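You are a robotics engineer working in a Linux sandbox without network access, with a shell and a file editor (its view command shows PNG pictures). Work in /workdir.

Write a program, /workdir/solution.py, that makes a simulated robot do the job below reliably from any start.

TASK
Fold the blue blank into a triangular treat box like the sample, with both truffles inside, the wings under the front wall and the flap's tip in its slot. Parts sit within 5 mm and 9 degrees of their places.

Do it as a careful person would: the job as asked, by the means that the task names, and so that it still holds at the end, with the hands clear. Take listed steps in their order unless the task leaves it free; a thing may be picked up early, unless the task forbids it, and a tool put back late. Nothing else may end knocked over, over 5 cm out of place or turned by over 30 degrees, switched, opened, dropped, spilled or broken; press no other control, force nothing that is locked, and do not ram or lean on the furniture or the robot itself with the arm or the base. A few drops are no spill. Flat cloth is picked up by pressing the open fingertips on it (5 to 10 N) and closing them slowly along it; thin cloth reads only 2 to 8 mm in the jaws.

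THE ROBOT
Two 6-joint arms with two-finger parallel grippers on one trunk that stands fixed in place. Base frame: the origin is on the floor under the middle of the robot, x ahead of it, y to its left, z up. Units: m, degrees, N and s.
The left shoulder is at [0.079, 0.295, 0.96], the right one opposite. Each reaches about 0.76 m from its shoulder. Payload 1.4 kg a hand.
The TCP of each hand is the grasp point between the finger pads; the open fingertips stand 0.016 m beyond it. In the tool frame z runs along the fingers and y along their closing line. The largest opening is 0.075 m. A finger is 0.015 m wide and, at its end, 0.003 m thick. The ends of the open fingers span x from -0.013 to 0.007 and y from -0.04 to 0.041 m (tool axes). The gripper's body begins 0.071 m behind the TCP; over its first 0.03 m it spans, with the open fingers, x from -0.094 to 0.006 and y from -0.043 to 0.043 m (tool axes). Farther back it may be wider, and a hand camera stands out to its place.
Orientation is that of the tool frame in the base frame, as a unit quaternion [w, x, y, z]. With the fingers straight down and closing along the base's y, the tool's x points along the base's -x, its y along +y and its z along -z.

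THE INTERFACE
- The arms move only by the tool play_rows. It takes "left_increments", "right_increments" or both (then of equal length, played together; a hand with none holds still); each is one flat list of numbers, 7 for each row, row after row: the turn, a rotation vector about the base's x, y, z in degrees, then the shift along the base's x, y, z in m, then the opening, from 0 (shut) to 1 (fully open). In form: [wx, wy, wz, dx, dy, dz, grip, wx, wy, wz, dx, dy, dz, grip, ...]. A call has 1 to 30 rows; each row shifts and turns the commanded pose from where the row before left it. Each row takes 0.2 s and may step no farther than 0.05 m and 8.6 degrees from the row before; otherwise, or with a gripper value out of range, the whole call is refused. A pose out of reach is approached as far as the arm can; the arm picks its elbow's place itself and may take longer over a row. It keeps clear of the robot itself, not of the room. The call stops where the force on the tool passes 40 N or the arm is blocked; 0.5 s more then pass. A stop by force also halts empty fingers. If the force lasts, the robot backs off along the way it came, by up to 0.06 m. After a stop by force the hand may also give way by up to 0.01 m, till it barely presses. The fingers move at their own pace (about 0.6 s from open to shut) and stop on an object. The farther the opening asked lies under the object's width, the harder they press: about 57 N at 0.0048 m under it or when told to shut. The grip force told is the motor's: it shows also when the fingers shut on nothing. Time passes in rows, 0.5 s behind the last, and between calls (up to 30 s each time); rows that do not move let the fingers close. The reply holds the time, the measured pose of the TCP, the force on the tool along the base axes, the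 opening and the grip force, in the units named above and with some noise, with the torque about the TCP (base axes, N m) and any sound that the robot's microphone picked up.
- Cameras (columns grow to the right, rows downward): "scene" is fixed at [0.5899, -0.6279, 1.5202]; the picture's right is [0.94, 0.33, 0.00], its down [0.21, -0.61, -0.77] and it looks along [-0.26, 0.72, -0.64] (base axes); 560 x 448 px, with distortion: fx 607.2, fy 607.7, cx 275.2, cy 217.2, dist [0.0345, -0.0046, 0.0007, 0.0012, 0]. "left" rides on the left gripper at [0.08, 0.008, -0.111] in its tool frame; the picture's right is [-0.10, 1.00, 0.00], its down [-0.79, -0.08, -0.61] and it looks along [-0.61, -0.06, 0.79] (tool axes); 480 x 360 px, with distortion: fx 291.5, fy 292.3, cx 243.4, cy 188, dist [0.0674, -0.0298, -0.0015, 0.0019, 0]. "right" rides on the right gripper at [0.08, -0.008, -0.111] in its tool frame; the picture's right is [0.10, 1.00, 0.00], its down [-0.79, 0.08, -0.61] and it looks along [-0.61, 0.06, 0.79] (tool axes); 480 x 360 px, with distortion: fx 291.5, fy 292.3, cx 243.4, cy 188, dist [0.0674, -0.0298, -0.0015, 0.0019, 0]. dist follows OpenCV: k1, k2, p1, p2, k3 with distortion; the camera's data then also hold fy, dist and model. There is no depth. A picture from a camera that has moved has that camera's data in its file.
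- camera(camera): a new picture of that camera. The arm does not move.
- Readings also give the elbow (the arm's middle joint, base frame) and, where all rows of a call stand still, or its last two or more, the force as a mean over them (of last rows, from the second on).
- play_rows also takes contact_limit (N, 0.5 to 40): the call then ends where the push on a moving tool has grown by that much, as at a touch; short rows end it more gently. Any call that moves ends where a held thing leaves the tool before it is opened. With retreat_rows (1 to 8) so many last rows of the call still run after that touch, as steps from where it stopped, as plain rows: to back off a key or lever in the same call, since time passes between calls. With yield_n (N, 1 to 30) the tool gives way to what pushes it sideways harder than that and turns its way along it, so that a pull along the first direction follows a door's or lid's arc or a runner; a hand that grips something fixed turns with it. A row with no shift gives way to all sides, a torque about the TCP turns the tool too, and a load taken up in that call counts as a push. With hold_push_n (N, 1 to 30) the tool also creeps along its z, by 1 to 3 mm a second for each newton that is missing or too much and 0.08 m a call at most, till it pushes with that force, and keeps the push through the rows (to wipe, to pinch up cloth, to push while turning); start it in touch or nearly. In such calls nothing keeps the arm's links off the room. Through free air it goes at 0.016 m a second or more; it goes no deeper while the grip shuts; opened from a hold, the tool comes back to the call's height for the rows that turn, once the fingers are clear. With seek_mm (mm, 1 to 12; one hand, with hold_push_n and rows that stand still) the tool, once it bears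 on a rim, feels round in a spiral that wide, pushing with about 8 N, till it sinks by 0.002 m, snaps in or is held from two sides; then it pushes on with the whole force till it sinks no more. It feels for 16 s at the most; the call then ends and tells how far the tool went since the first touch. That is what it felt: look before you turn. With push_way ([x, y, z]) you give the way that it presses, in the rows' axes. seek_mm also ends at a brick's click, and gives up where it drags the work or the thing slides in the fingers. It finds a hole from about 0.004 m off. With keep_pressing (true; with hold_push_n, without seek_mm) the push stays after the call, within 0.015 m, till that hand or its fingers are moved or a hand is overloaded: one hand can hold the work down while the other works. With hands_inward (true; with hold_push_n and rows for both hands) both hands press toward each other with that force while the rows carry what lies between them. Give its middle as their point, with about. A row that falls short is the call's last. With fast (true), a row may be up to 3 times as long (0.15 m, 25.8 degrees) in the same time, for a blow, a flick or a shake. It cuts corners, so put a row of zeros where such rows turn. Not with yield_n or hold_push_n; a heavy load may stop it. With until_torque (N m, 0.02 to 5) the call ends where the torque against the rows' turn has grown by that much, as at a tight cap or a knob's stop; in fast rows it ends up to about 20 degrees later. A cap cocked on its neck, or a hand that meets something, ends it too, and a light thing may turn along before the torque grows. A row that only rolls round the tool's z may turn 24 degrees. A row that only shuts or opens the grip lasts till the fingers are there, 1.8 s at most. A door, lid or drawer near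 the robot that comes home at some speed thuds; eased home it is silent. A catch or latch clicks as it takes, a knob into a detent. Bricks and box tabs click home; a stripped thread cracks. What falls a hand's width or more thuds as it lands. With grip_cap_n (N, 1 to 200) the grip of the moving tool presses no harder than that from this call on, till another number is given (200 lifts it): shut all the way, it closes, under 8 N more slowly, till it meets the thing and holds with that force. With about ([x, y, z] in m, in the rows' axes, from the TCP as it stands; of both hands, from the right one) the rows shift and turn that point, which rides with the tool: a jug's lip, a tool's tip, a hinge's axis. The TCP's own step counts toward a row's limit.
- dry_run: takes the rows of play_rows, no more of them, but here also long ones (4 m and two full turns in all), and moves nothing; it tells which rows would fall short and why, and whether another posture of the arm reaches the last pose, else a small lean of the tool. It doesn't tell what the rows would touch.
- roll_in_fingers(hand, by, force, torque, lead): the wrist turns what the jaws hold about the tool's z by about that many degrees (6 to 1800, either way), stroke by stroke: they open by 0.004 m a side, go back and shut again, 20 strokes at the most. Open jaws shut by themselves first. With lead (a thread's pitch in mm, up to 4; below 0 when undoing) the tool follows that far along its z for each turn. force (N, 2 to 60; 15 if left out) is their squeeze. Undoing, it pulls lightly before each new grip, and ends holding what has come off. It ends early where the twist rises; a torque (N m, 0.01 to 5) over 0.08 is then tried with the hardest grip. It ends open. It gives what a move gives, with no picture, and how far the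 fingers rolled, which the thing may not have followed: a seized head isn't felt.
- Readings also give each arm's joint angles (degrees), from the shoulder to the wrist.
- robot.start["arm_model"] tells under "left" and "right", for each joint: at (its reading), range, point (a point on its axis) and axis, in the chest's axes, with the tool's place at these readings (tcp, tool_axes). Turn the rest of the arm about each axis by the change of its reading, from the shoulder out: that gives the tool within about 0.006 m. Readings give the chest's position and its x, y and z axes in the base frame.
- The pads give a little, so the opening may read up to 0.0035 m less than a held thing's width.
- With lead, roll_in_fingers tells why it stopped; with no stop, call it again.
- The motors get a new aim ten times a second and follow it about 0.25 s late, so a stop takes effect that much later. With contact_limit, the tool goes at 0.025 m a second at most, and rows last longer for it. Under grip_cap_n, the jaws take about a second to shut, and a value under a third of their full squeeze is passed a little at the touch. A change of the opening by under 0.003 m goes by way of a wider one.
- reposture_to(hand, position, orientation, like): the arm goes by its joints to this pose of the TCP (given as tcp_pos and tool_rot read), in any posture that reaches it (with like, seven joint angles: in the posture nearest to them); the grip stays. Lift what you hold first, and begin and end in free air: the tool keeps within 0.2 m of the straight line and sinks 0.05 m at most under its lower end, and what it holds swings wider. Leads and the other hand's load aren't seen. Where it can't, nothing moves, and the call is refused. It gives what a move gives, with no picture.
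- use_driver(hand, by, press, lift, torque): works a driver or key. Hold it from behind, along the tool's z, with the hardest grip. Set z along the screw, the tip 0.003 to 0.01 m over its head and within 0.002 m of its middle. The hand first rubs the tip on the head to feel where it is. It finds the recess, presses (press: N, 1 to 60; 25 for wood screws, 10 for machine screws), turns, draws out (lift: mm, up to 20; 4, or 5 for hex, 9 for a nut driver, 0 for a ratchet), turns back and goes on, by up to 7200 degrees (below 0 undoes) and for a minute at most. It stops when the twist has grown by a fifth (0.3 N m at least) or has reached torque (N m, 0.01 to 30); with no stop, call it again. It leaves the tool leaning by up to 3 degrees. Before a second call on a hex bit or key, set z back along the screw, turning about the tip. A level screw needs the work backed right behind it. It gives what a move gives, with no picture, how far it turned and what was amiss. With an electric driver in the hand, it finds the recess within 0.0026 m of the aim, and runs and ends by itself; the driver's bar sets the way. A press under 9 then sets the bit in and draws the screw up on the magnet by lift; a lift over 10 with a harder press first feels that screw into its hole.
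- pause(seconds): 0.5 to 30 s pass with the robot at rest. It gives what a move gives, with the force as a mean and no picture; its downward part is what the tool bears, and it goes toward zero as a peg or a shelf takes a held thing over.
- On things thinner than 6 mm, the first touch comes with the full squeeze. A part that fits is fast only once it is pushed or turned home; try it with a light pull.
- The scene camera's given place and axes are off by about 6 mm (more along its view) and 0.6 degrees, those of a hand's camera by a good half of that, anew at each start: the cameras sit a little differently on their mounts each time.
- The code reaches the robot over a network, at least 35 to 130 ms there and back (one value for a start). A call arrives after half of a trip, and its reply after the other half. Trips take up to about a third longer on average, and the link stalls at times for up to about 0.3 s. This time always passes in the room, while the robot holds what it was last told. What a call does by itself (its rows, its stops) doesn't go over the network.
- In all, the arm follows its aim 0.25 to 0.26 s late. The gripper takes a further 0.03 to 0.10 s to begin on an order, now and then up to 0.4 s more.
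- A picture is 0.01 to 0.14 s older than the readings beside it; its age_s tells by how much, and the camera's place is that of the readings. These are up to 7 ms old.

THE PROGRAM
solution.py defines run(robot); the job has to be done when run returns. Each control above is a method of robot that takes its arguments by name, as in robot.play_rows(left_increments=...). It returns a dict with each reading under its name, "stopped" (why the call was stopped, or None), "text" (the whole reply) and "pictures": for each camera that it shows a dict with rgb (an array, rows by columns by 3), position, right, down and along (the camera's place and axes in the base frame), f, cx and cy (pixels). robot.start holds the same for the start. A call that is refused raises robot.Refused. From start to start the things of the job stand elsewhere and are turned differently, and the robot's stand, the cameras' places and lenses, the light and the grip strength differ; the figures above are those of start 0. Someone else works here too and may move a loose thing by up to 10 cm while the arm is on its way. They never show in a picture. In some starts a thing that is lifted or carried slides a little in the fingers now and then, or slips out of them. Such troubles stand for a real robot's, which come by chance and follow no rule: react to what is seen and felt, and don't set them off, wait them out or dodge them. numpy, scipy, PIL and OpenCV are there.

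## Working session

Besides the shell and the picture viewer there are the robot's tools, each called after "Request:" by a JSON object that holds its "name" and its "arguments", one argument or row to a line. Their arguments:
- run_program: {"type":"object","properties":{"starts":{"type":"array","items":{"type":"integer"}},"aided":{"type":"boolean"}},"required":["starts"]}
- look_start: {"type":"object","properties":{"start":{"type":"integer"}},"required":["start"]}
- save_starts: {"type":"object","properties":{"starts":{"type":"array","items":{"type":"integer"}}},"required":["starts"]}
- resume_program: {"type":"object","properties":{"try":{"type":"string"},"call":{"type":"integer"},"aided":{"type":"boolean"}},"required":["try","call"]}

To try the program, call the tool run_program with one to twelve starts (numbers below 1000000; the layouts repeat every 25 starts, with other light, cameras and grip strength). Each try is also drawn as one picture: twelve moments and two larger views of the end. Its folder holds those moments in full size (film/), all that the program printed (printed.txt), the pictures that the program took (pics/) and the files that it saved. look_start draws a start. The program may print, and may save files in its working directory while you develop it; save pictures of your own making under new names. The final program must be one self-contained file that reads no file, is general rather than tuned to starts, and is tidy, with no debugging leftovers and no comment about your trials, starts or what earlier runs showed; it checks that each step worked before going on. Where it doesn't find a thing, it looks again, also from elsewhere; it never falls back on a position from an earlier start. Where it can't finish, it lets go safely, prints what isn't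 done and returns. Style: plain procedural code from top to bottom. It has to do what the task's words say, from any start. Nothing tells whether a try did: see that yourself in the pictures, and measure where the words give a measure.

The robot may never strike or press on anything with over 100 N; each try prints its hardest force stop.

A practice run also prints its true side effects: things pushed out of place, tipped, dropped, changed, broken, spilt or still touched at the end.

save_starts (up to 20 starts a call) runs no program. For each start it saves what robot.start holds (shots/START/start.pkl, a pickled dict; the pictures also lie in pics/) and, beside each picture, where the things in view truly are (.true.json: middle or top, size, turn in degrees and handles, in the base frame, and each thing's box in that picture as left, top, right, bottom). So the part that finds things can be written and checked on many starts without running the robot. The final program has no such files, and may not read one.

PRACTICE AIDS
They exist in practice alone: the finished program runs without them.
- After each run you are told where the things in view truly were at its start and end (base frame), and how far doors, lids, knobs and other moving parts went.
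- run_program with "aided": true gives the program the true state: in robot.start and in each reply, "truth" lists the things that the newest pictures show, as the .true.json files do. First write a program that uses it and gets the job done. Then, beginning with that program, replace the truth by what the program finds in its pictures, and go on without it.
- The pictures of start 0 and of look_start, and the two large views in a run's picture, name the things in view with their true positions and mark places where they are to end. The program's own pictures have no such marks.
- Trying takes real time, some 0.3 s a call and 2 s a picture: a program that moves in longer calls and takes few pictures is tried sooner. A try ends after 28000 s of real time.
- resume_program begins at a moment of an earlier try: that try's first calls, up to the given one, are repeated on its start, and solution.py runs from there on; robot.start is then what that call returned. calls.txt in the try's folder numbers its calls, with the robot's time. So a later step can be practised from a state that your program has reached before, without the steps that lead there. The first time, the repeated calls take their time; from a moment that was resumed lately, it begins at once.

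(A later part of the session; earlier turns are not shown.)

```bash
cd /workdir; wc -l p2/*.py; cat p2/a_geom.py
```

```text
  175 p2/a_geom.py
  186 p2/b_vis.py
  362 p2/c_ctl.py
  137 p2/d_fill.py
  371 p2/d_fold.py
  129 p2/d_shut.py
  190 p2/e_job.py
   75 p2/z_dev.py
 1625 total
import cv2
import numpy as np
from scipy.spatial.transform import Rotation

# ---------------------------------------------------------------- geometry
# Lengths are in mm and angles in degrees, except joint angles (radians).


def rot(vector):
    return cv2.Rodrigues(np.asarray(vector, float))[0]


def rotvec(R):
    return Rotation.from_matrix(R).as_rotvec()


def frame(R=np.eye(3), p=(0, 0, 0)):
    T = np.eye(4)
    T[:3, :3], T[:3, 3] = R, p
    return T


def shift(x=0, y=0, z=0):
    return frame(p=(x, y, z))


def turn_x(angle):
    return frame(rot([np.radians(angle), 0, 0]))


def turn_y(angle):
    return frame(rot([0, np.radians(angle), 0]))


def turn_z(angle):
    return frame(rot([0, 0, np.radians(angle)]))


def inv(T):
    return frame(T[:3, :3].T, -T[:3, :3].T @ T[:3, 3])


def apply(T, points):
    return np.asarray(points, float) @ T[:3, :3].T + T[:3, 3]


def nearest_rotation(M):
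    U, _, V = np.linalg.svd(M)
    return U @ V


def gap(A, B):
    """Shift and rotation vector that lead from pose A to pose B."""
    return np.r_[B[:3, 3] - A[:3, 3], rotvec(B[:3, :3] @ A[:3, :3].T)]


def between(A, B, step, turn):
    """Poses from A (left out) to B, at most step and turn apart."""
    d = gap(A, B)
    n = int(np.ceil(max(1, np.linalg.norm(d[:3]) / step, np.degrees(np.linalg.norm(d[3:])) / turn)))
    return [frame(rot(d[3:] * t) @ A[:3, :3], A[:3, 3] + d[:3] * t) for t in np.arange(1, n + 1) / n]


def sin(angle):
    return np.sin(np.radians(angle))


def cos(angle):
    return np.cos(np.radians(angle))


def wrap(angle):
    return (angle + 180) % 360 - 180


# ---------------------------------------------------------------- the blank
# Its frame: origin in the middle of the base, x along the ridge, y toward the back wall.

TABLE = 750.0
CARD = 1.5
# name: parent, a point on the crease, the way the flat panel points from it, flat outline
PANELS = {
    'base': (None, (0, 0), 0, [(-50, -35), (50, -35), (50, 35), (-50, 35)]),
    'front': ('base', (0, -35), -90, [(-50, -35), (-50, -103), (50, -103), (50, -35)]),
    'back': ('base', (0, 35), 90, [(50, 35), (50, 107.2), (-50, 107.2), (-50, 35)]),
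    'flap': ('back', (0, 107.2), 90, [(50, 107.2), (9.05, 151.35), (-9.05, 151.35), (-50, 107.2)]),
    'tip': ('flap', (0, 151.35), 90, [(9.05, 151.35), (5.9, 160.5), (-5.9, 160.5), (-9.05, 151.35)]),
    'right end': ('base', (50, 0), 0, [(50, -33.4), (108.4, 0), (50, 33.4)]),
    'left end': ('base', (-50, 0), 180, [(-50, 33.4), (-108.4, 0), (-50, -33.4)]),
    'right wing': ('right end', (79.3, -16.65), -60, [(55.5, -30.4), (68.8, -47.6), (103, -27.9), (103.15, -2.9)]),
    'left wing': ('left end', (-79.3, -16.65), -120, [(-103.15, -2.9), (-103, -27.9), (-68.8, -47.6), (-55.5, -30.4)]),
}
NAMES = list(PANELS)
FOLDS = NAMES[1:]
ENDS = ('left end', 'right end')
PATTERNED = ('front', 'flap')
CREASE = {n: shift(*point, CARD / 2) @ turn_z(way) for n, (_, point, way, _) in PANELS.items()}
OUTLINE = {n: np.c_[v[3], np.full(len(v[3]), CARD / 2)] for n, v in PANELS.items()}


def panel_frames(place, angles):
    """For each panel the transform from the flat blank to the room."""
    frames = {'base': shift(place[0], place[1], TABLE) @ turn_z(place[2])}
    for n, angle in zip(FOLDS, angles):
        frames[n] = frames[PANELS[n][0]] @ CREASE[n] @ turn_y(-angle) @ inv(CREASE[n])
    return frames


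def rest_angle(deepest):
    """Where a crease springs back to from its deepest fold."""
    return max(0.0, 0.61 * (deepest - 18))


def rim_samples():
    """Points along the panels' edges, with each one's panel and its edge's direction."""
    owner, points, along = [], [], []
    for k, n in enumerate(NAMES):
        for a, b in zip(OUTLINE[n], np.roll(OUTLINE[n], -1, 0)):
            length = np.linalg.norm(b - a)
            for s in np.linspace(2.5, length - 2.5, int(length / (1.5 if n == 'tip' else 3.5))):
                owner.append(k)
                along.append((b - a) / length)
                points.append(a + s * along[-1])
    return np.array(owner), np.array(points), np.array(along)


RIM_OWNER, RIM, RIM_ALONG = rim_samples()


# ---------------------------------------------------------------- arm model

JOINTS = [0, 1, 3, 4, 5, 6]
TIP = shift(4, 0, 15)
DOWN = frame(np.diag([-1.0, 1, -1]))


def make_arm(start, hand):
    model, chest = start['arm_model'][hand], np.array(start['chest position'])
    axes = np.array(model['axis'])[JOINTS]
    side = 1 if hand == 'left' else -1
    camera_axes = [[-0.0975 * side, -0.7871, -0.609], [0.9952, -0.077 * side, -0.0597 * side], [0, -0.612, 0.7908]]
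    arm = dict(zero=np.radians(model['at'])[JOINTS], range=np.radians(model['range'])[JOINTS],
               axis=axes / np.linalg.norm(axes, axis=1)[:, None], point=(np.array(model['point'])[JOINTS] + chest) * 1000,
               tool=frame(nearest_rotation(np.array(model['tool_axes']).T), (np.array(model['tcp']) + chest) * 1000) @ TIP,
               mount_read=inv(TIP) @ frame(nearest_rotation(camera_axes), (80, 8 * side, -111)))
    arm['mount'] = arm['mount_read']
    return arm


def forward(arm, q, jacobian=False):
    """Pose of the point between the fingertips."""
    T, axes, points = np.eye(4), [], []
    for axis, point, angle in zip(arm['axis'], arm['point'], q - arm['zero']):
        axes.append(T[:3, :3] @ axis)
        points.append(apply(T, point))
        R = rot(axis * angle)
        T = T @ frame(R, point - R @ point)
    T = T @ arm['tool']
    if jacobian:
        return T, np.vstack([np.cross(axes, T[:3, 3] - points).T, np.transpose(axes)])
    return T


def inverse(arm, pose, q):
    weight = np.array([1e-3] * 3 + [1] * 3)
    for _ in range(30):
        T, J = forward(arm, q, True)
        error, J = gap(T, pose) * weight, J * weight[:, None]
        if np.abs(error).max() < 1e-6:
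            break
        step = np.linalg.solve(J.T @ J + 1e-6 * np.eye(6), J.T @ error)
        q = q + step * min(1, 0.4 / np.abs(step).max())
    return q
```

```bash
cd /workdir; cat p2/b_vis.py
```

```text
# ---------------------------------------------------------------- pictures


def camera_pose(picture):
    axes = np.c_[picture['right'], picture['down'], picture['along']]
    return frame(nearest_rotation(axes), np.array(picture['position']) * 1000)


def project(picture, camera, points):
    local = apply(inv(camera), points)
    x, y = np.moveaxis(local[..., :2] / np.maximum(local[..., 2:], 1), -1, 0)
    k1, k2, p1, p2, _ = picture['dist']
    r2 = np.minimum(x * x + y * y, 2.0)
    radial = 1 + k1 * r2 + k2 * r2 * r2
    return np.stack([picture['f'] * (x * radial + 2 * p1 * x * y + p2 * (r2 + 2 * x * x)) + picture['cx'],
                     picture['fy'] * (y * radial + p1 * (r2 + 2 * y * y) + 2 * p2 * x * y) + picture['cy']], -1)


def rays(picture, camera, pixels):
    K = np.array([[picture['f'], 0, picture['cx']], [0, picture['fy'], picture['cy']], [0, 0, 1]])
    flat = cv2.undistortPoints(np.asarray(pixels, float).reshape(-1, 1, 2), K, np.array(picture['dist']))[:, 0]
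    return np.c_[flat, np.ones(len(flat))] @ camera[:3, :3].T


def sample(image, pixels):
    """Image values at the pixels; NaN outside."""
    if not pixels.size:
        return np.zeros(pixels.shape[:-1])
    grid = pixels.astype(np.float32).reshape(len(pixels), -1, 2)
    values = cv2.remap(image, grid[..., 0], grid[..., 1], cv2.INTER_LINEAR,
                       borderMode=cv2.BORDER_CONSTANT, borderValue=np.nan)
    return values.reshape(pixels.shape[:-1])


def blueness(picture):
    """How much bluer than red each pixel is; NaN on the dark robot."""
    rgb = picture['rgb'].astype(np.float32)
    blue = (rgb[..., 2] - rgb[..., 0]) / (rgb.sum(2) + 30)
    smooth = cv2.GaussianBlur(rgb, (0, 0), 0.8)
    dark = ((smooth.max(2) < 95) & (np.ptp(smooth, axis=2) < 22)).astype(np.uint8)
    dark = cv2.dilate(cv2.morphologyEx(dark, cv2.MORPH_OPEN, np.ones((3, 3), np.uint8)), np.ones((5, 5), np.uint8))
    blue[dark > 0] = np.nan
    return blue


def sharpness(picture):
    """How much faster the colour changes at each pixel than in its surroundings, as a share of itself."""
    light = np.log(cv2.GaussianBlur(picture['rgb'].astype(np.float32), (0, 0), 1) + 20)
    slope = np.sqrt(np.square(np.gradient(light, axis=(0, 1))).sum(0).mean(2))
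    return slope - cv2.blur(cv2.erode(slope, np.ones((9, 9), np.uint8)), (9, 9))


def first_hit(frames, origin, directions):
    """For each ray the first panel it meets (-1: none) and how blue that face is."""
    depth, panel, level = np.full(len(directions), np.inf), np.full(len(directions), -1), np.zeros(len(directions))
    for k, n in enumerate(NAMES):
        o, d = apply(inv(frames[n]), origin), directions @ frames[n][:3, :3]
        t = (CARD / 2 - o[2]) / (d[:, 2] + 1e-12)
        corner = OUTLINE[n][:, :2]
        side = np.roll(corner, -1, 0) - corner
        offset = (o[:2] + t[:, None] * d[:, :2])[:, None] - corner
        hit = (side[:, 0] * offset[..., 1] >= side[:, 1] * offset[..., 0]).all(1) & (t > 0) & (t < depth)
        depth[hit], panel[hit], level[hit] = t[hit], k, 0.5 if o[2] < 0 and n in PATTERNED else 1
    return panel, level


def rim_points(frames, chosen=slice(None), ahead=0):
    T = np.array([frames[n] for n in NAMES])[RIM_OWNER[chosen]]
    return np.einsum('nij,nj->ni', T[:, :3, :3], RIM[chosen] + ahead * RIM_ALONG[chosen]) + T[:, :3, 3]


def expected_edges(picture, camera, frames):
    """Rim points that should show: index, pixel, normal toward the less blue side, step in blueness (0: blue on blue)."""
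    points = rim_points(frames)
    pixels = project(picture, camera, points)
    along = project(picture, camera, rim_points(frames, ahead=0.5)) - pixels
    normal = np.c_[along[:, 1], -along[:, 0]] / (np.linalg.norm(along, axis=1)[:, None] + 1e-9)
    probes = np.concatenate([pixels + k * normal for k in (-3.5, -1, 1, 3.5)])
    panel, level = (v.reshape(4, -1) for v in first_hit(frames, camera[:3, 3], rays(picture, camera, probes)))
    step = level[1] - level[2]
    good = ((panel[1] == RIM_OWNER) | (panel[2] == RIM_OWNER)) & (level[0] == level[1]) & (level[2] == level[3])
    faces = np.array([frames[n][:3, 2] for n in NAMES])
    shaded = (level.min(0) == 1) & (panel[0] == panel[1]) & (panel[2] == panel[3]) & (np.abs((faces[panel[1]] * faces[panel[2]]).sum(1)) < 0.8)
    good &= ((step != 0) | shaded & (points[:, 2] > TABLE + 4)) & (apply(inv(camera), points)[:, 2] > 30)
    good &= ((pixels > 4) & (pixels < np.array(picture['rgb'].shape[1::-1]) - 5)).all(1)
    index = np.nonzero(good)[0]
    return index, pixels[index], normal[index] * np.where(step[index, None] < 0, -1, 1), np.abs(step[index])


def find_steps(blue, pixels, normal, step, reach):
    """How far along its normal each expected step lies; NaN where there is none."""
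    offsets = np.arange(-reach - 3, reach + 3.01, 0.5)
    line = pixels[:, None] + offsets[:, None] * normal[:, None]
    profile = sum(sample(blue, line + k * normal[:, None, ::-1] * [-1, 1]) for k in (-1, 0, 1)) / 3
    windows = np.lib.stride_tricks.sliding_window_view(profile, 13, axis=1)
    drop = np.nan_to_num(windows[..., :6].mean(2) - windows[..., 7:].mean(2), nan=-1)
    best = (drop * (1 - 0.3 * (offsets[6:-6] / reach) ** 2)).argmax(1)
    window, drop = windows[np.arange(len(best)), best], drop[np.arange(len(best)), best]
    high, low = window[:, :2].mean(1), window[:, -2:].mean(1)
    fine = (((window - low[:, None]) / (high - low + 1e-9)[:, None]).sum(1) - 6.5) / 2
    found = (drop > 0.06 * step) & (best > 0) & (best < len(offsets) - 13) & (np.abs(fine) < 2)
    return np.where(found, offsets[best + 6] + fine, np.nan)


def find_lines(sharp, pixels, normal, reach):
    """How far along its normal each expected change of shade lies; NaN where there is none."""
    offsets = np.arange(-reach - 2.5, reach + 2.51, 0.5)
    profile = np.nan_to_num(sample(sharp, pixels[:, None] + offsets[:, None] * normal[:, None]))
    windows = np.lib.stride_tricks.sliding_window_view(profile, 11, axis=1)
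    best = (windows.mean(2) * (1 - 0.3 * (offsets[5:-5] / reach) ** 2)).argmax(1)
    window = windows[np.arange(len(best)), best]
    fine = window ** 2 @ np.linspace(-2.5, 2.5, 11) / ((window ** 2).sum(1) + 1e-9)
    return np.where((window.max(1) > 0.016) & (np.abs(fine) < 1), offsets[best + 5] + fine, np.nan)


def step_support(blurred, pixels, normal, reach):
    """How well a blurred picture supports each expected step, from -1 to 1."""
    drop = sample(blurred, pixels - reach * normal) - sample(blurred, pixels + reach * normal)
    return np.clip(drop / 0.12, -1, 1)


def fingertip_pixel(picture, guess):
    """The end of the dark finger that points up the picture near guess, or None."""
    zoom, left, top = 6, int(guess[0]) - 32, int(guess[1]) - 28
    grey = picture['rgb'][top:top + 64, left:left + 64].astype(np.float32).mean(2)
    dark, bright = np.percentile(grey[-10:], 8), np.median(grey[:30])
    if bright - dark < 50:
        return None
    mask = cv2.resize(grey, None, fx=zoom, fy=zoom, interpolation=cv2.INTER_CUBIC) < (dark + bright) / 2
    labels = cv2.connectedComponents(cv2.morphologyEx(mask.astype(np.uint8), cv2.MORPH_OPEN, np.ones((11, 11), np.uint8)))[1]
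    mask = labels == np.bincount(labels[-1], minlength=2)[1:].argmax() + 1
    width = mask.sum(1)
    end = np.argmax(width >= 3 * zoom)
    if not (zoom <= end <= 54 * zoom and 4 * zoom < width[end + 2 * zoom] < 10 * zoom):
        return None
    column = np.nonzero(mask[end + zoom:end + 2 * zoom])[1].mean()
    return np.array([left + (column + 0.5) / zoom - 0.5, top + end / zoom - 0.5])


def flat_candidates(picture, camera):
    """Places (x, y, yaw) where a flat blank fits the picture, the best first, each with its score."""
    cell, corner, half = 3, np.array([130, -330]), 60
    x, y = np.meshgrid(corner[0] + cell * np.arange(250), corner[1] + cell * np.arange(290))
    plan = sample(blueness(picture), project(picture, camera, np.stack([x, y, np.full(x.shape, TABLE)], -1)))
    plan = np.nan_to_num(np.clip((plan - 0.015) * 30, -1, 1))
    found = []
    for yaw in range(-180, 180, 4):
        shape = np.zeros((2 * half + 1, 2 * half + 1), np.uint8)
        for outline in OUTLINE.values():
            cv2.fillPoly(shape, [np.round(apply(turn_z(yaw), outline)[:, :2] / cell + half).astype(np.int32)], 1)
        border = cv2.dilate(shape, np.ones((9, 9), np.uint8)) - shape
        scores = cv2.matchTemplate(plan, (shape / shape.sum() - border / border.sum()).astype(np.float32) / 2, cv2.TM_CCORR)
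        row, column = np.unravel_index(scores.argmax(), scores.shape)
        found.append((float(scores.max()), (*(corner + cell * (np.array([column, row]) + half)), yaw)))
    return sorted(found, reverse=True)




def gold_balls(picture, camera, height):
    """Middles of the gold things that would be as big as a truffle at this height over the table."""
    rgb = cv2.GaussianBlur(picture['rgb'].astype(np.float32), (0, 0), 0.7)
    gold = (rgb[..., 1] - rgb[..., 2]) / (rgb.sum(2) + 30)
    mask = cv2.morphologyEx((gold > 0.11).astype(np.uint8), cv2.MORPH_CLOSE, np.ones((3, 3), np.uint8))
    cv2.drawContours(mask, cv2.findContours(mask, cv2.RETR_EXTERNAL, cv2.CHAIN_APPROX_NONE)[0], -1, 1, cv2.FILLED)
    if not len(rows):
        return []
    depth, gold = cv2.distanceTransform(mask, cv2.DIST_L2, 5)[rows, columns], gold[rows, columns]
    directions = rays(picture, camera, np.c_[columns, rows])
    lengths = np.linalg.norm(directions, axis=1)
    directions, solid_angles = directions / lengths[:, None], 1 / (lengths ** 3 * picture['f'] ** 2)
    depth[(directions[:, 2] > -0.4) | (gold < 0.11)] = 0
    balls = []
    while depth.max() > 3:
        seed = near = depth.argmax(keepdims=True)
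        for _ in range(6):
            axis = solid_angles[near] @ directions[near]
            middle = camera[:3, 3] + axis * (TABLE + height - camera[2, 3]) / axis[2]
            off = np.linalg.norm(np.cross(directions, middle - camera[:3, 3]), axis=1)
            near = off < 13
        depth[seed] = depth[off < 20] = 0
        areas = solid_angles * np.sum((middle - camera[:3, 3]) ** 2)
        if areas[near].sum() > 260 and areas[~near & (off < 21)].sum() < 190 and np.percentile(gold[near], 75) > 0.19:
            balls += [middle] if all(np.linalg.norm(middle - ball) > 17 for ball in balls) else []
    return balls
```

```bash
cd /workdir; cat p2/c_ctl.py
```

```text
# ---------------------------------------------------------------- moving the arms

HANDS = ('left', 'right')
FULL_OPENING = 75.0
SQUEEZE = {'left': 200, 'right': 1.5}  # N; the right hand handles the soft truffles
FRICTION = np.radians([0.38, 1.3, 0.68, 0.95, 0.8, 0.72])  # how far a moving joint trails its command
SAG = np.radians([0, -0.3, 0, -0.1, 0, 0])
STIFFNESS = np.array([80, 80, 80, 10, 10, 10]) * 1000.0  # N mm per radian
# corners of the gripper's body and camera, from the fingertips
BULK = [(x, y, z) for y in (-43, 43) for x, z in ((-98, -86), (2, -86), (-98, -130))] + [(96, -30, -120), (96, 30, -120)]

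# The estimate: both arms' joint errors, the blank's place and its crease angles.
ERRORS = {'left': slice(0, 6), 'right': slice(6, 12)}
PLACE = slice(12, 15)
ANGLES = slice(15, 23)
SLOT_OF = {n: 15 + k for k, n in enumerate(FOLDS)}

state = {}


class Trouble(Exception):
    """A step did not work."""


class Slipped(Trouble):
    """The jaws lost their hold."""


def read_arm(reply, hand):
    arm = state[hand]
    w, x, y, z = reply[hand + '_tool_rot']
    pose = frame(Rotation.from_quat([x, y, z, w]).as_matrix(), np.array(reply[hand + '_tcp_pos']) * 1000) @ TIP
    arm['q'] = inverse(arm, pose, np.radians(reply[hand + '_joint angles'])[JOINTS])
    arm['width'], arm['squeeze'] = reply[hand + '_width'] * 1000, reply[hand + '_gripper_force']
    arm['torque'] = np.array(reply[hand + '_torque'])


def set_up(robot):
    state.update(robot=robot, estimate=np.zeros(23), sounds='', doubt={}, slack=1, inside=[],
                 covariance=np.diag(np.array([1, 1.5, 1.5, 3, 3, 3] * 2 + [15, 15, 3] + [0.3] * 8) ** 2))
    for hand in HANDS:
        arm = state[hand] = make_arm(robot.start, hand)
        read_arm(robot.start, hand)
        arm.update(command=arm['q'], aim=arm['q'], way=np.zeros(6), press=0, opening=FULL_OPENING, seen=False)


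def errors(hand):
    return np.radians(state['estimate'][ERRORS[hand]])


def tip_pose(hand, key='q'):
    return forward(state[hand], state[hand][key] + errors(hand))


def joints_for(hand, pose, near):
    return inverse(state[hand], pose, near + errors(hand)) - errors(hand)


def heading(hand, point):
    """Direction and distance from the arm's shoulder to a point."""
    x, y = (point[:2] - state[hand]['point'][0][:2])
    return np.degrees(np.arctan2(y, x)), np.hypot(x, y)


def leeway(hand, poses):
    """The least room, in degrees to a joint limit or mm of the gripper's body to the table, along the poses."""
    arm, room = state[hand], np.inf
    way, _ = heading(hand, poses[0][:3, 3])
    q = np.radians([way, 40, 70, 70, 90, 0])
    for pose in between(forward(arm, q), poses[0], 200, 30)[:-1]:
        q = joints_for(hand, pose, q)
    for pose in poses:
        q = joints_for(hand, pose, q)
        if np.abs(gap(forward(arm, q + errors(hand)), pose)).max() > 0.05:
            return -90
        limits = np.degrees(np.r_[q - arm['range'][:, 0], arm['range'][:, 1] - q])
        room = min(room, limits.min(), np.degrees(q[2]) - 15, apply(pose, BULK)[:, 2].min() - TABLE - 5)
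    return room


def choose(hand, poses_for, options, what):
    """The first option whose poses leave the arm good room, else the roomiest."""
    best, most = None, 4
    for option in options:
        room = leeway(hand, poses_for(option))
        if room >= 10:
            return option
        if room > most:
            best, most = option, room
    if best is None:
        raise Trouble('%s is out of reach' % what)
    return best


def play(rows_of, still=2, cap=None):
    """Send each hand its rows (joint command, opening), then some rows that stand still."""
    numbers = {hand: [] for hand in rows_of}
    for k in range(max(map(len, rows_of.values())) + still):
        steps = {}
        for hand, rows in rows_of.items():
            arm = state[hand]
            before = forward(arm, arm['command']) @ inv(TIP)
            arm['command'], arm['opening'] = rows[min(k, len(rows) - 1)]
            d = gap(before, forward(arm, arm['command']) @ inv(TIP))
            steps[hand] = np.r_[np.degrees(d[3:]), d[:3] / 1000]
        parts = 1 + int(max(max(np.linalg.norm(s[:3]) / 8.4, np.linalg.norm(s[3:]) / 0.048) for s in steps.values()))
        for hand, s in steps.items():
            numbers[hand] += [[*(s / parts), np.clip(state[hand]['opening'] / FULL_OPENING, 0, 1)]] * parts
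    count = len(numbers[hand])
    for chunk in np.array_split(np.arange(count), -(-count // 30)):
        reply = state['robot'].play_rows(**{hand + '_increments': np.array(rows)[chunk].ravel().tolist()
                                            for hand, rows in numbers.items()}, grip_cap_n=cap or max(SQUEEZE[hand] for hand in rows_of))
        for hand in HANDS:
            read_arm(reply, hand)
        state['sounds'] += reply['text'] if 'click' in reply['text'] else ''
        stop = reply['stopped'] or ('out of reach' in reply['text'] and 'short of its aim')
        if stop:
            for hand in rows_of:
                state[hand].update(command=state[hand]['q'], aim=state[hand]['q'], press=0)
            raise (Slipped if 'held thing' in stop else Trouble)('the arm was ' + stop)


def plan(hand, poses, opening=None, press=0, push=(0, 0, 0), step=20, turn=5):
    """Rows through the poses, leading the joints by their friction, a downward press and any other push (N).

    A press is taken off before the hand moves, and put on gently at the first pose."""
    arm, rows = state[hand], []

    def add(width):
        force = np.add(push, (0, 0, -arm['press']))
        lead = SAG + FRICTION * arm['way'] + force @ forward(arm, arm['aim'], True)[1][:3] / STIFFNESS
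        rows.append((arm['aim'] + lead, width))

    openings = np.broadcast_to(arm['opening'] if opening is None else opening, len(poses))
    previous = arm['q']
    if press < arm['press']:
        arm['press'] = press
        add(arm['opening'])
    for pose, width in zip(poses, openings):
        for point in between(tip_pose(hand, 'aim'), pose, step, turn):
            q = joints_for(hand, point, arm['aim'])
            if (q < arm['range'][:, 0] + 0.03).any() or (q > arm['range'][:, 1] - 0.03).any() or q[2] < 0.2:
                raise Trouble('a pose is out of the %s arm\'s reach' % hand)
            arm['way'] = np.clip(arm['way'] + (q - previous) / np.radians(0.12), -1, 1)
            arm['aim'] = previous = q
            add(width)
        while arm['press'] < press:
            arm['press'] = min(press, arm['press'] + np.clip(arm['press'], 2, 6))
            add(width)
    return rows


def move(hand, *poses, still=2, cap=None, **how):
    play({hand: plan(hand, list(poses), **how)}, still, cap)


def settle(hand, tolerance=0.8):
    """Work the joints up to their aim, in free air."""
    arm = state[hand]
    for _ in range(4):
        T, J = forward(arm, arm['q'], True)
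        if np.linalg.norm(gap(T, forward(arm, arm['aim']))[:3]) < tolerance:
            return
        missing, lag = arm['aim'] - arm['q'], arm['command'] - arm['q'] - SAG
        arm['way'] = np.sign(missing) * (np.abs(missing) * np.linalg.norm(J[:3], axis=0) > tolerance / 3)
        lead = arm['aim'] + arm['way'] * np.maximum(0.9 * FRICTION, arm['way'] * lag)
        play({hand: [(np.where(arm['way'], lead, arm['q'] + lag / 2) + SAG, arm['opening'])]})


def grip(hand, opening, still=3, cap=None):
    play({hand: [(state[hand]['command'], opening)]}, still, cap)


def eased(hand, pose):
    """The pose, its fingers tilted away from the shoulder as far as the arm's reach needs."""
    spot = shift(*pose[:3, 3]) @ turn_z(heading(hand, pose[:3, 3])[0])
    tilts = [spot @ turn_y(-tilt) @ inv(spot) @ pose for tilt in range(0, 61, 4)]
    return choose(hand, lambda tilted: [tilted], tilts, 'a pose')


def travel(hand, pose, opening=None):
    """Go to a pose by way of the free air over the blank."""
    arm, rows, height = state[hand], [], free_height()
    for k, stop in enumerate((tip_pose(hand, 'aim'), pose)):
        above = eased(hand, shift(z=max(0, TABLE + height - stop[2, 3])) @ stop)
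        q = arm['aim']
        for point in between(tip_pose(hand, 'aim'), above, 100, 20):
            q = joints_for(hand, eased(hand, point) if k else point, q)
        stops = np.linspace(arm['aim'], q, 2 + int(np.degrees(np.abs(q - arm['aim']).max()) / 7))[1:]
        poses = [forward(arm, joints + errors(hand)) for joints in stops]
        poses = [shift(z=k * max(0, TABLE + height - point[2, 3])) @ point for point in poses]
        rows += plan(hand, poses, opening if k else None, step=45, turn=8)
    play({hand: rows + plan(hand, [pose], opening, step=25, turn=7)})


def upright(hand, point, tilt):
    """A pose at the point, the fingers tilted away from the shoulder."""
    return shift(*point) @ turn_z(heading(hand, np.array(point))[0]) @ turn_y(-tilt) @ DOWN


def park(hand):
    travel(hand, upright(hand, (340, 400 if hand == 'left' else -400, TABLE + 190), 0), FULL_OPENING)


# ---------------------------------------------------------------- keeping track of the blank


def blank():
    return panel_frames(state['estimate'][PLACE], state['estimate'][ANGLES])


def angle_of(name):
    return state['estimate'][SLOT_OF[name]]


def height_of(name):
    """How high a panel reaches over the table."""
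    return apply(blank()[name], OUTLINE[name])[:, 2].max() - TABLE


def free_height():
    return max(90, max(map(height_of, NAMES)) + 30)


def crease(name):
    """Frame on a crease: x along the parent's plane toward the panel, y along the crease, z off the inner face."""
    return blank()[PANELS[name][0]] @ CREASE[name]


def expect(name, angle, spread):
    """Note the angle that a crease should have now, and how unsure that is."""
    k = SLOT_OF[name]
    state['estimate'][k] = angle
    state['covariance'][k, :] = state['covariance'][:, k] = 0
    state['covariance'][k, k] = 0.3 ** 2
    state['doubt'][name] = spread


def may_have_moved(distance, turn):
    state['doubt']['place'] = np.maximum(state['doubt'].get('place', 0), (distance, turn))


def calibrate_camera(hand, picture):
    """Find the camera's place on the hand from the fully open fingertips."""
    arm = state[hand]
    ends = np.array([[2, -39.3, 0], [2, 39.3, 0]])
    pixels = [fingertip_pixel(picture, guess) for guess in project(picture, arm['mount_read'], ends)]
    if pixels[0] is None or pixels[1] is None:
        return False
    d = rays(picture, arm['mount_read'], pixels)
    depth = np.linalg.lstsq(np.c_[-d[0], d[1]], ends[1] - ends[0], rcond=None)[0]
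    arm['mount'] = frame(arm['mount_read'][:3, :3], ends.mean(0) - depth @ d / 2)
    return True


def search(picture, blue, sharp, view, estimate, doubt):
    """Scan the doubtful place and angles for the best match with the picture."""
    known = np.isfinite(blue).astype(np.float32)
    blurred = cv2.GaussianBlur(np.nan_to_num(blue), (0, 0), 2) / (cv2.GaussianBlur(known, (0, 0), 2) + 1e-6)
    blurred[known == 0] = np.nan
    lines = np.clip((cv2.dilate(sharp, np.ones((5, 5), np.uint8)) - 0.01) * 60, 0, 1) + 0 * blue
    estimate = estimate.copy()
    distance, turn = doubt['place']
    cell = max(2.5, distance / 12)
    grid = np.stack(np.meshgrid(*[np.arange(-distance, distance + 0.1, cell)] * 2), -1).reshape(-1, 2)
    trials = []
    for yaw in np.linspace(-turn, turn, 1 + 2 * int(np.ceil(turn / 2.5))):
        camera, frames = view(estimate + np.eye(23)[14] * yaw)
        index, _, normal, step = expected_edges(picture, camera, frames)
        if step.any():
            pixels = project(picture, camera, rim_points(frames, index[step > 0]) + np.c_[grid, np.zeros(len(grid))][:, None])
            scores = np.nansum(step_support(blurred, pixels, normal[step > 0], 2 + cell), -1)
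            trials.append((scores.max(), *grid[scores.argmax()], yaw))
    if trials:
        estimate[PLACE] += max(trials)[1:]
    for name in FOLDS:
        if doubt[name] > 4:
            trials, now = [], estimate[SLOT_OF[name]]
            for change in np.arange(-3, max(110, now + 20), 6 if name == 'tip' else 3) - now:
                _, pixels, normal, step = expected_edges(picture, *view(estimate + np.eye(23)[SLOT_OF[name]] * change))
                support = np.where(step == 1, step_support(blurred, pixels, normal, 3), sample(lines, pixels))
                crowd = np.maximum(0, 1 - np.linalg.norm(pixels - pixels[:, None], axis=2) / 7).sum(1)
                score = np.nansum((support - 0.35) / crowd * np.where(step == 0.5, 0.4, 1))
                trials.append((score - 2.5 * np.log1p((change / doubt[name]) ** 2), change))
            estimate[SLOT_OF[name]] += max(trials)[1]
    return estimate


def fit_picture(hand, picture, doubt):
    """The estimate and covariance that fit the picture, and per panel how many plain edge points match and show."""
    arm, blue, sharp, prior = state[hand], blueness(picture), sharpness(picture), state['estimate']
    q = inverse(arm, camera_pose(picture) @ inv(arm['mount_read']), arm['q'])
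    drift = np.zeros(23)
    drift[ERRORS[hand]] = np.array([0.15, 0.15, 0.15, 0.6, 0.4, 0.3]) * doubt.get('arm', 1)
    drift[PLACE] = np.array(doubt['place'])[[0, 0, 1]] / 2 if 'place' in doubt else 0.2
    drift[ANGLES] = [doubt.get(n, 0.5) for n in FOLDS]
    information = np.linalg.inv(state['covariance'] + np.diag(drift ** 2))

    def view(x):
        return forward(arm, q + np.radians(x[ERRORS[hand]])) @ arm['mount'], panel_frames(x[PLACE], x[ANGLES])

    def across(x):
        camera, frames = view(x)
        return (project(picture, camera, rim_points(frames, index[found])) * normal[found]).sum(1)

    def seen_from_camera(x):
        camera, frames = view(x)
        return (inv(camera) @ frames['base'])[:3, 3]

    J = np.stack([seen_from_camera(prior + d) - seen_from_camera(prior) for d in np.eye(23) * 0.01], 1) / 0.01
    blur = np.sqrt(np.trace(J @ state['covariance'] @ J.T)) + 2 * (doubt.get('arm', 1) - 1)
    scan = np.maximum(doubt.get('place', 0), np.clip((2 * blur, blur / 2), (2.5, 1), (45, 10)))
    unsure = np.hypot(np.sqrt(np.diag(state['covariance'])), drift)[ANGLES]
    x = search(picture, blue, sharp, view, prior, dict(zip(FOLDS, unsure), place=scan))
    prior = np.r_[prior[:ANGLES.start], x[ANGLES]]
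    for reach in (20, 14, 9, 6, 4, 3, 3)[2 if blur < 4 and scan[0] < 40 else 0:]:
        index, pixels, normal, step = expected_edges(picture, *view(x))
        if len(index) < 20:
            return None
        offset = np.where(step > 0, find_steps(blue, pixels, normal, step, reach), find_lines(sharp, pixels, normal, min(reach, 6)))
        offset[np.isnan(sample(blue, pixels))] = np.nan
        found = np.isfinite(offset)
        if found.sum() < 20:
            return None
        here = across(x)
        J = np.stack([across(x + d) - here for d in np.eye(23) * 0.01], 1) / 0.01
        change = np.zeros(23)
        for _ in range(5):
            miss = offset[found] - J @ change
            weight = np.maximum(step[found], 0.5) ** 2 / (1 + (miss * 4 / reach) ** 2) / (reach / 1.5) ** 2
            change = np.linalg.solve(information + (J.T * weight) @ J, (J.T * weight) @ offset[found] + information @ (prior - x))
        x = x + change
    plain = (step == 1) & np.isfinite(sample(blue, pixels + 4 * normal) + sample(blue, pixels - 4 * normal))
    matched = np.bincount(RIM_OWNER[index[found][plain[found] & (np.abs(miss) < 1.5)]], minlength=len(NAMES))
    shown = np.bincount(RIM_OWNER[index[plain]], minlength=len(NAMES))
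    state['fits'] = state.get('fits', []) + [dict(x=x, view=view(x), picture=picture, blur=blur, pixels=pixels, found=found, miss=miss, matched=matched, shown=shown)]
    return dict(estimate=x, covariance=np.linalg.inv(information + (J.T * weight) @ J), matched=matched, shown=shown)


def look(hand):
    """Fit the blank to a new picture of the hand's camera and update the estimate; False if it does not fit."""
    arm = state[hand]
    picture = arm['picture'] = state['robot'].camera(camera=hand)['pictures'][hand]
    if not arm['seen'] and arm['width'] > FULL_OPENING - 2 and not calibrate_camera(hand, picture):
        return False
    for doubt in (state['doubt'], {**state['doubt'], 'arm': 4, 'place': np.maximum(state['doubt'].get('place', 0), (45, 12))}):
        fit = fit_picture(hand, picture, doubt)
        if fit is None:
            continue
        astray = [n for n, matched, shown in zip(NAMES, fit['matched'], fit['shown']) if shown > 2 * matched + 3 and n in FOLDS]
        again = astray and fit_picture(hand, picture, {**doubt, **dict.fromkeys(astray, 25)})
        if again and (2 * again['matched'] - again['shown']).sum() > (2 * fit['matched'] - fit['shown']).sum() + 6:
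            fit = again
        if fit['matched'].sum() >= max(25 if np.max(doubt.get('place', 0)) < 50 else 70, 0.75 * fit['shown'].sum()):
            break
    else:
        return False
    state.update(estimate=fit['estimate'], covariance=fit['covariance'], doubt={})
    arm['seen'] = True
    return True
```

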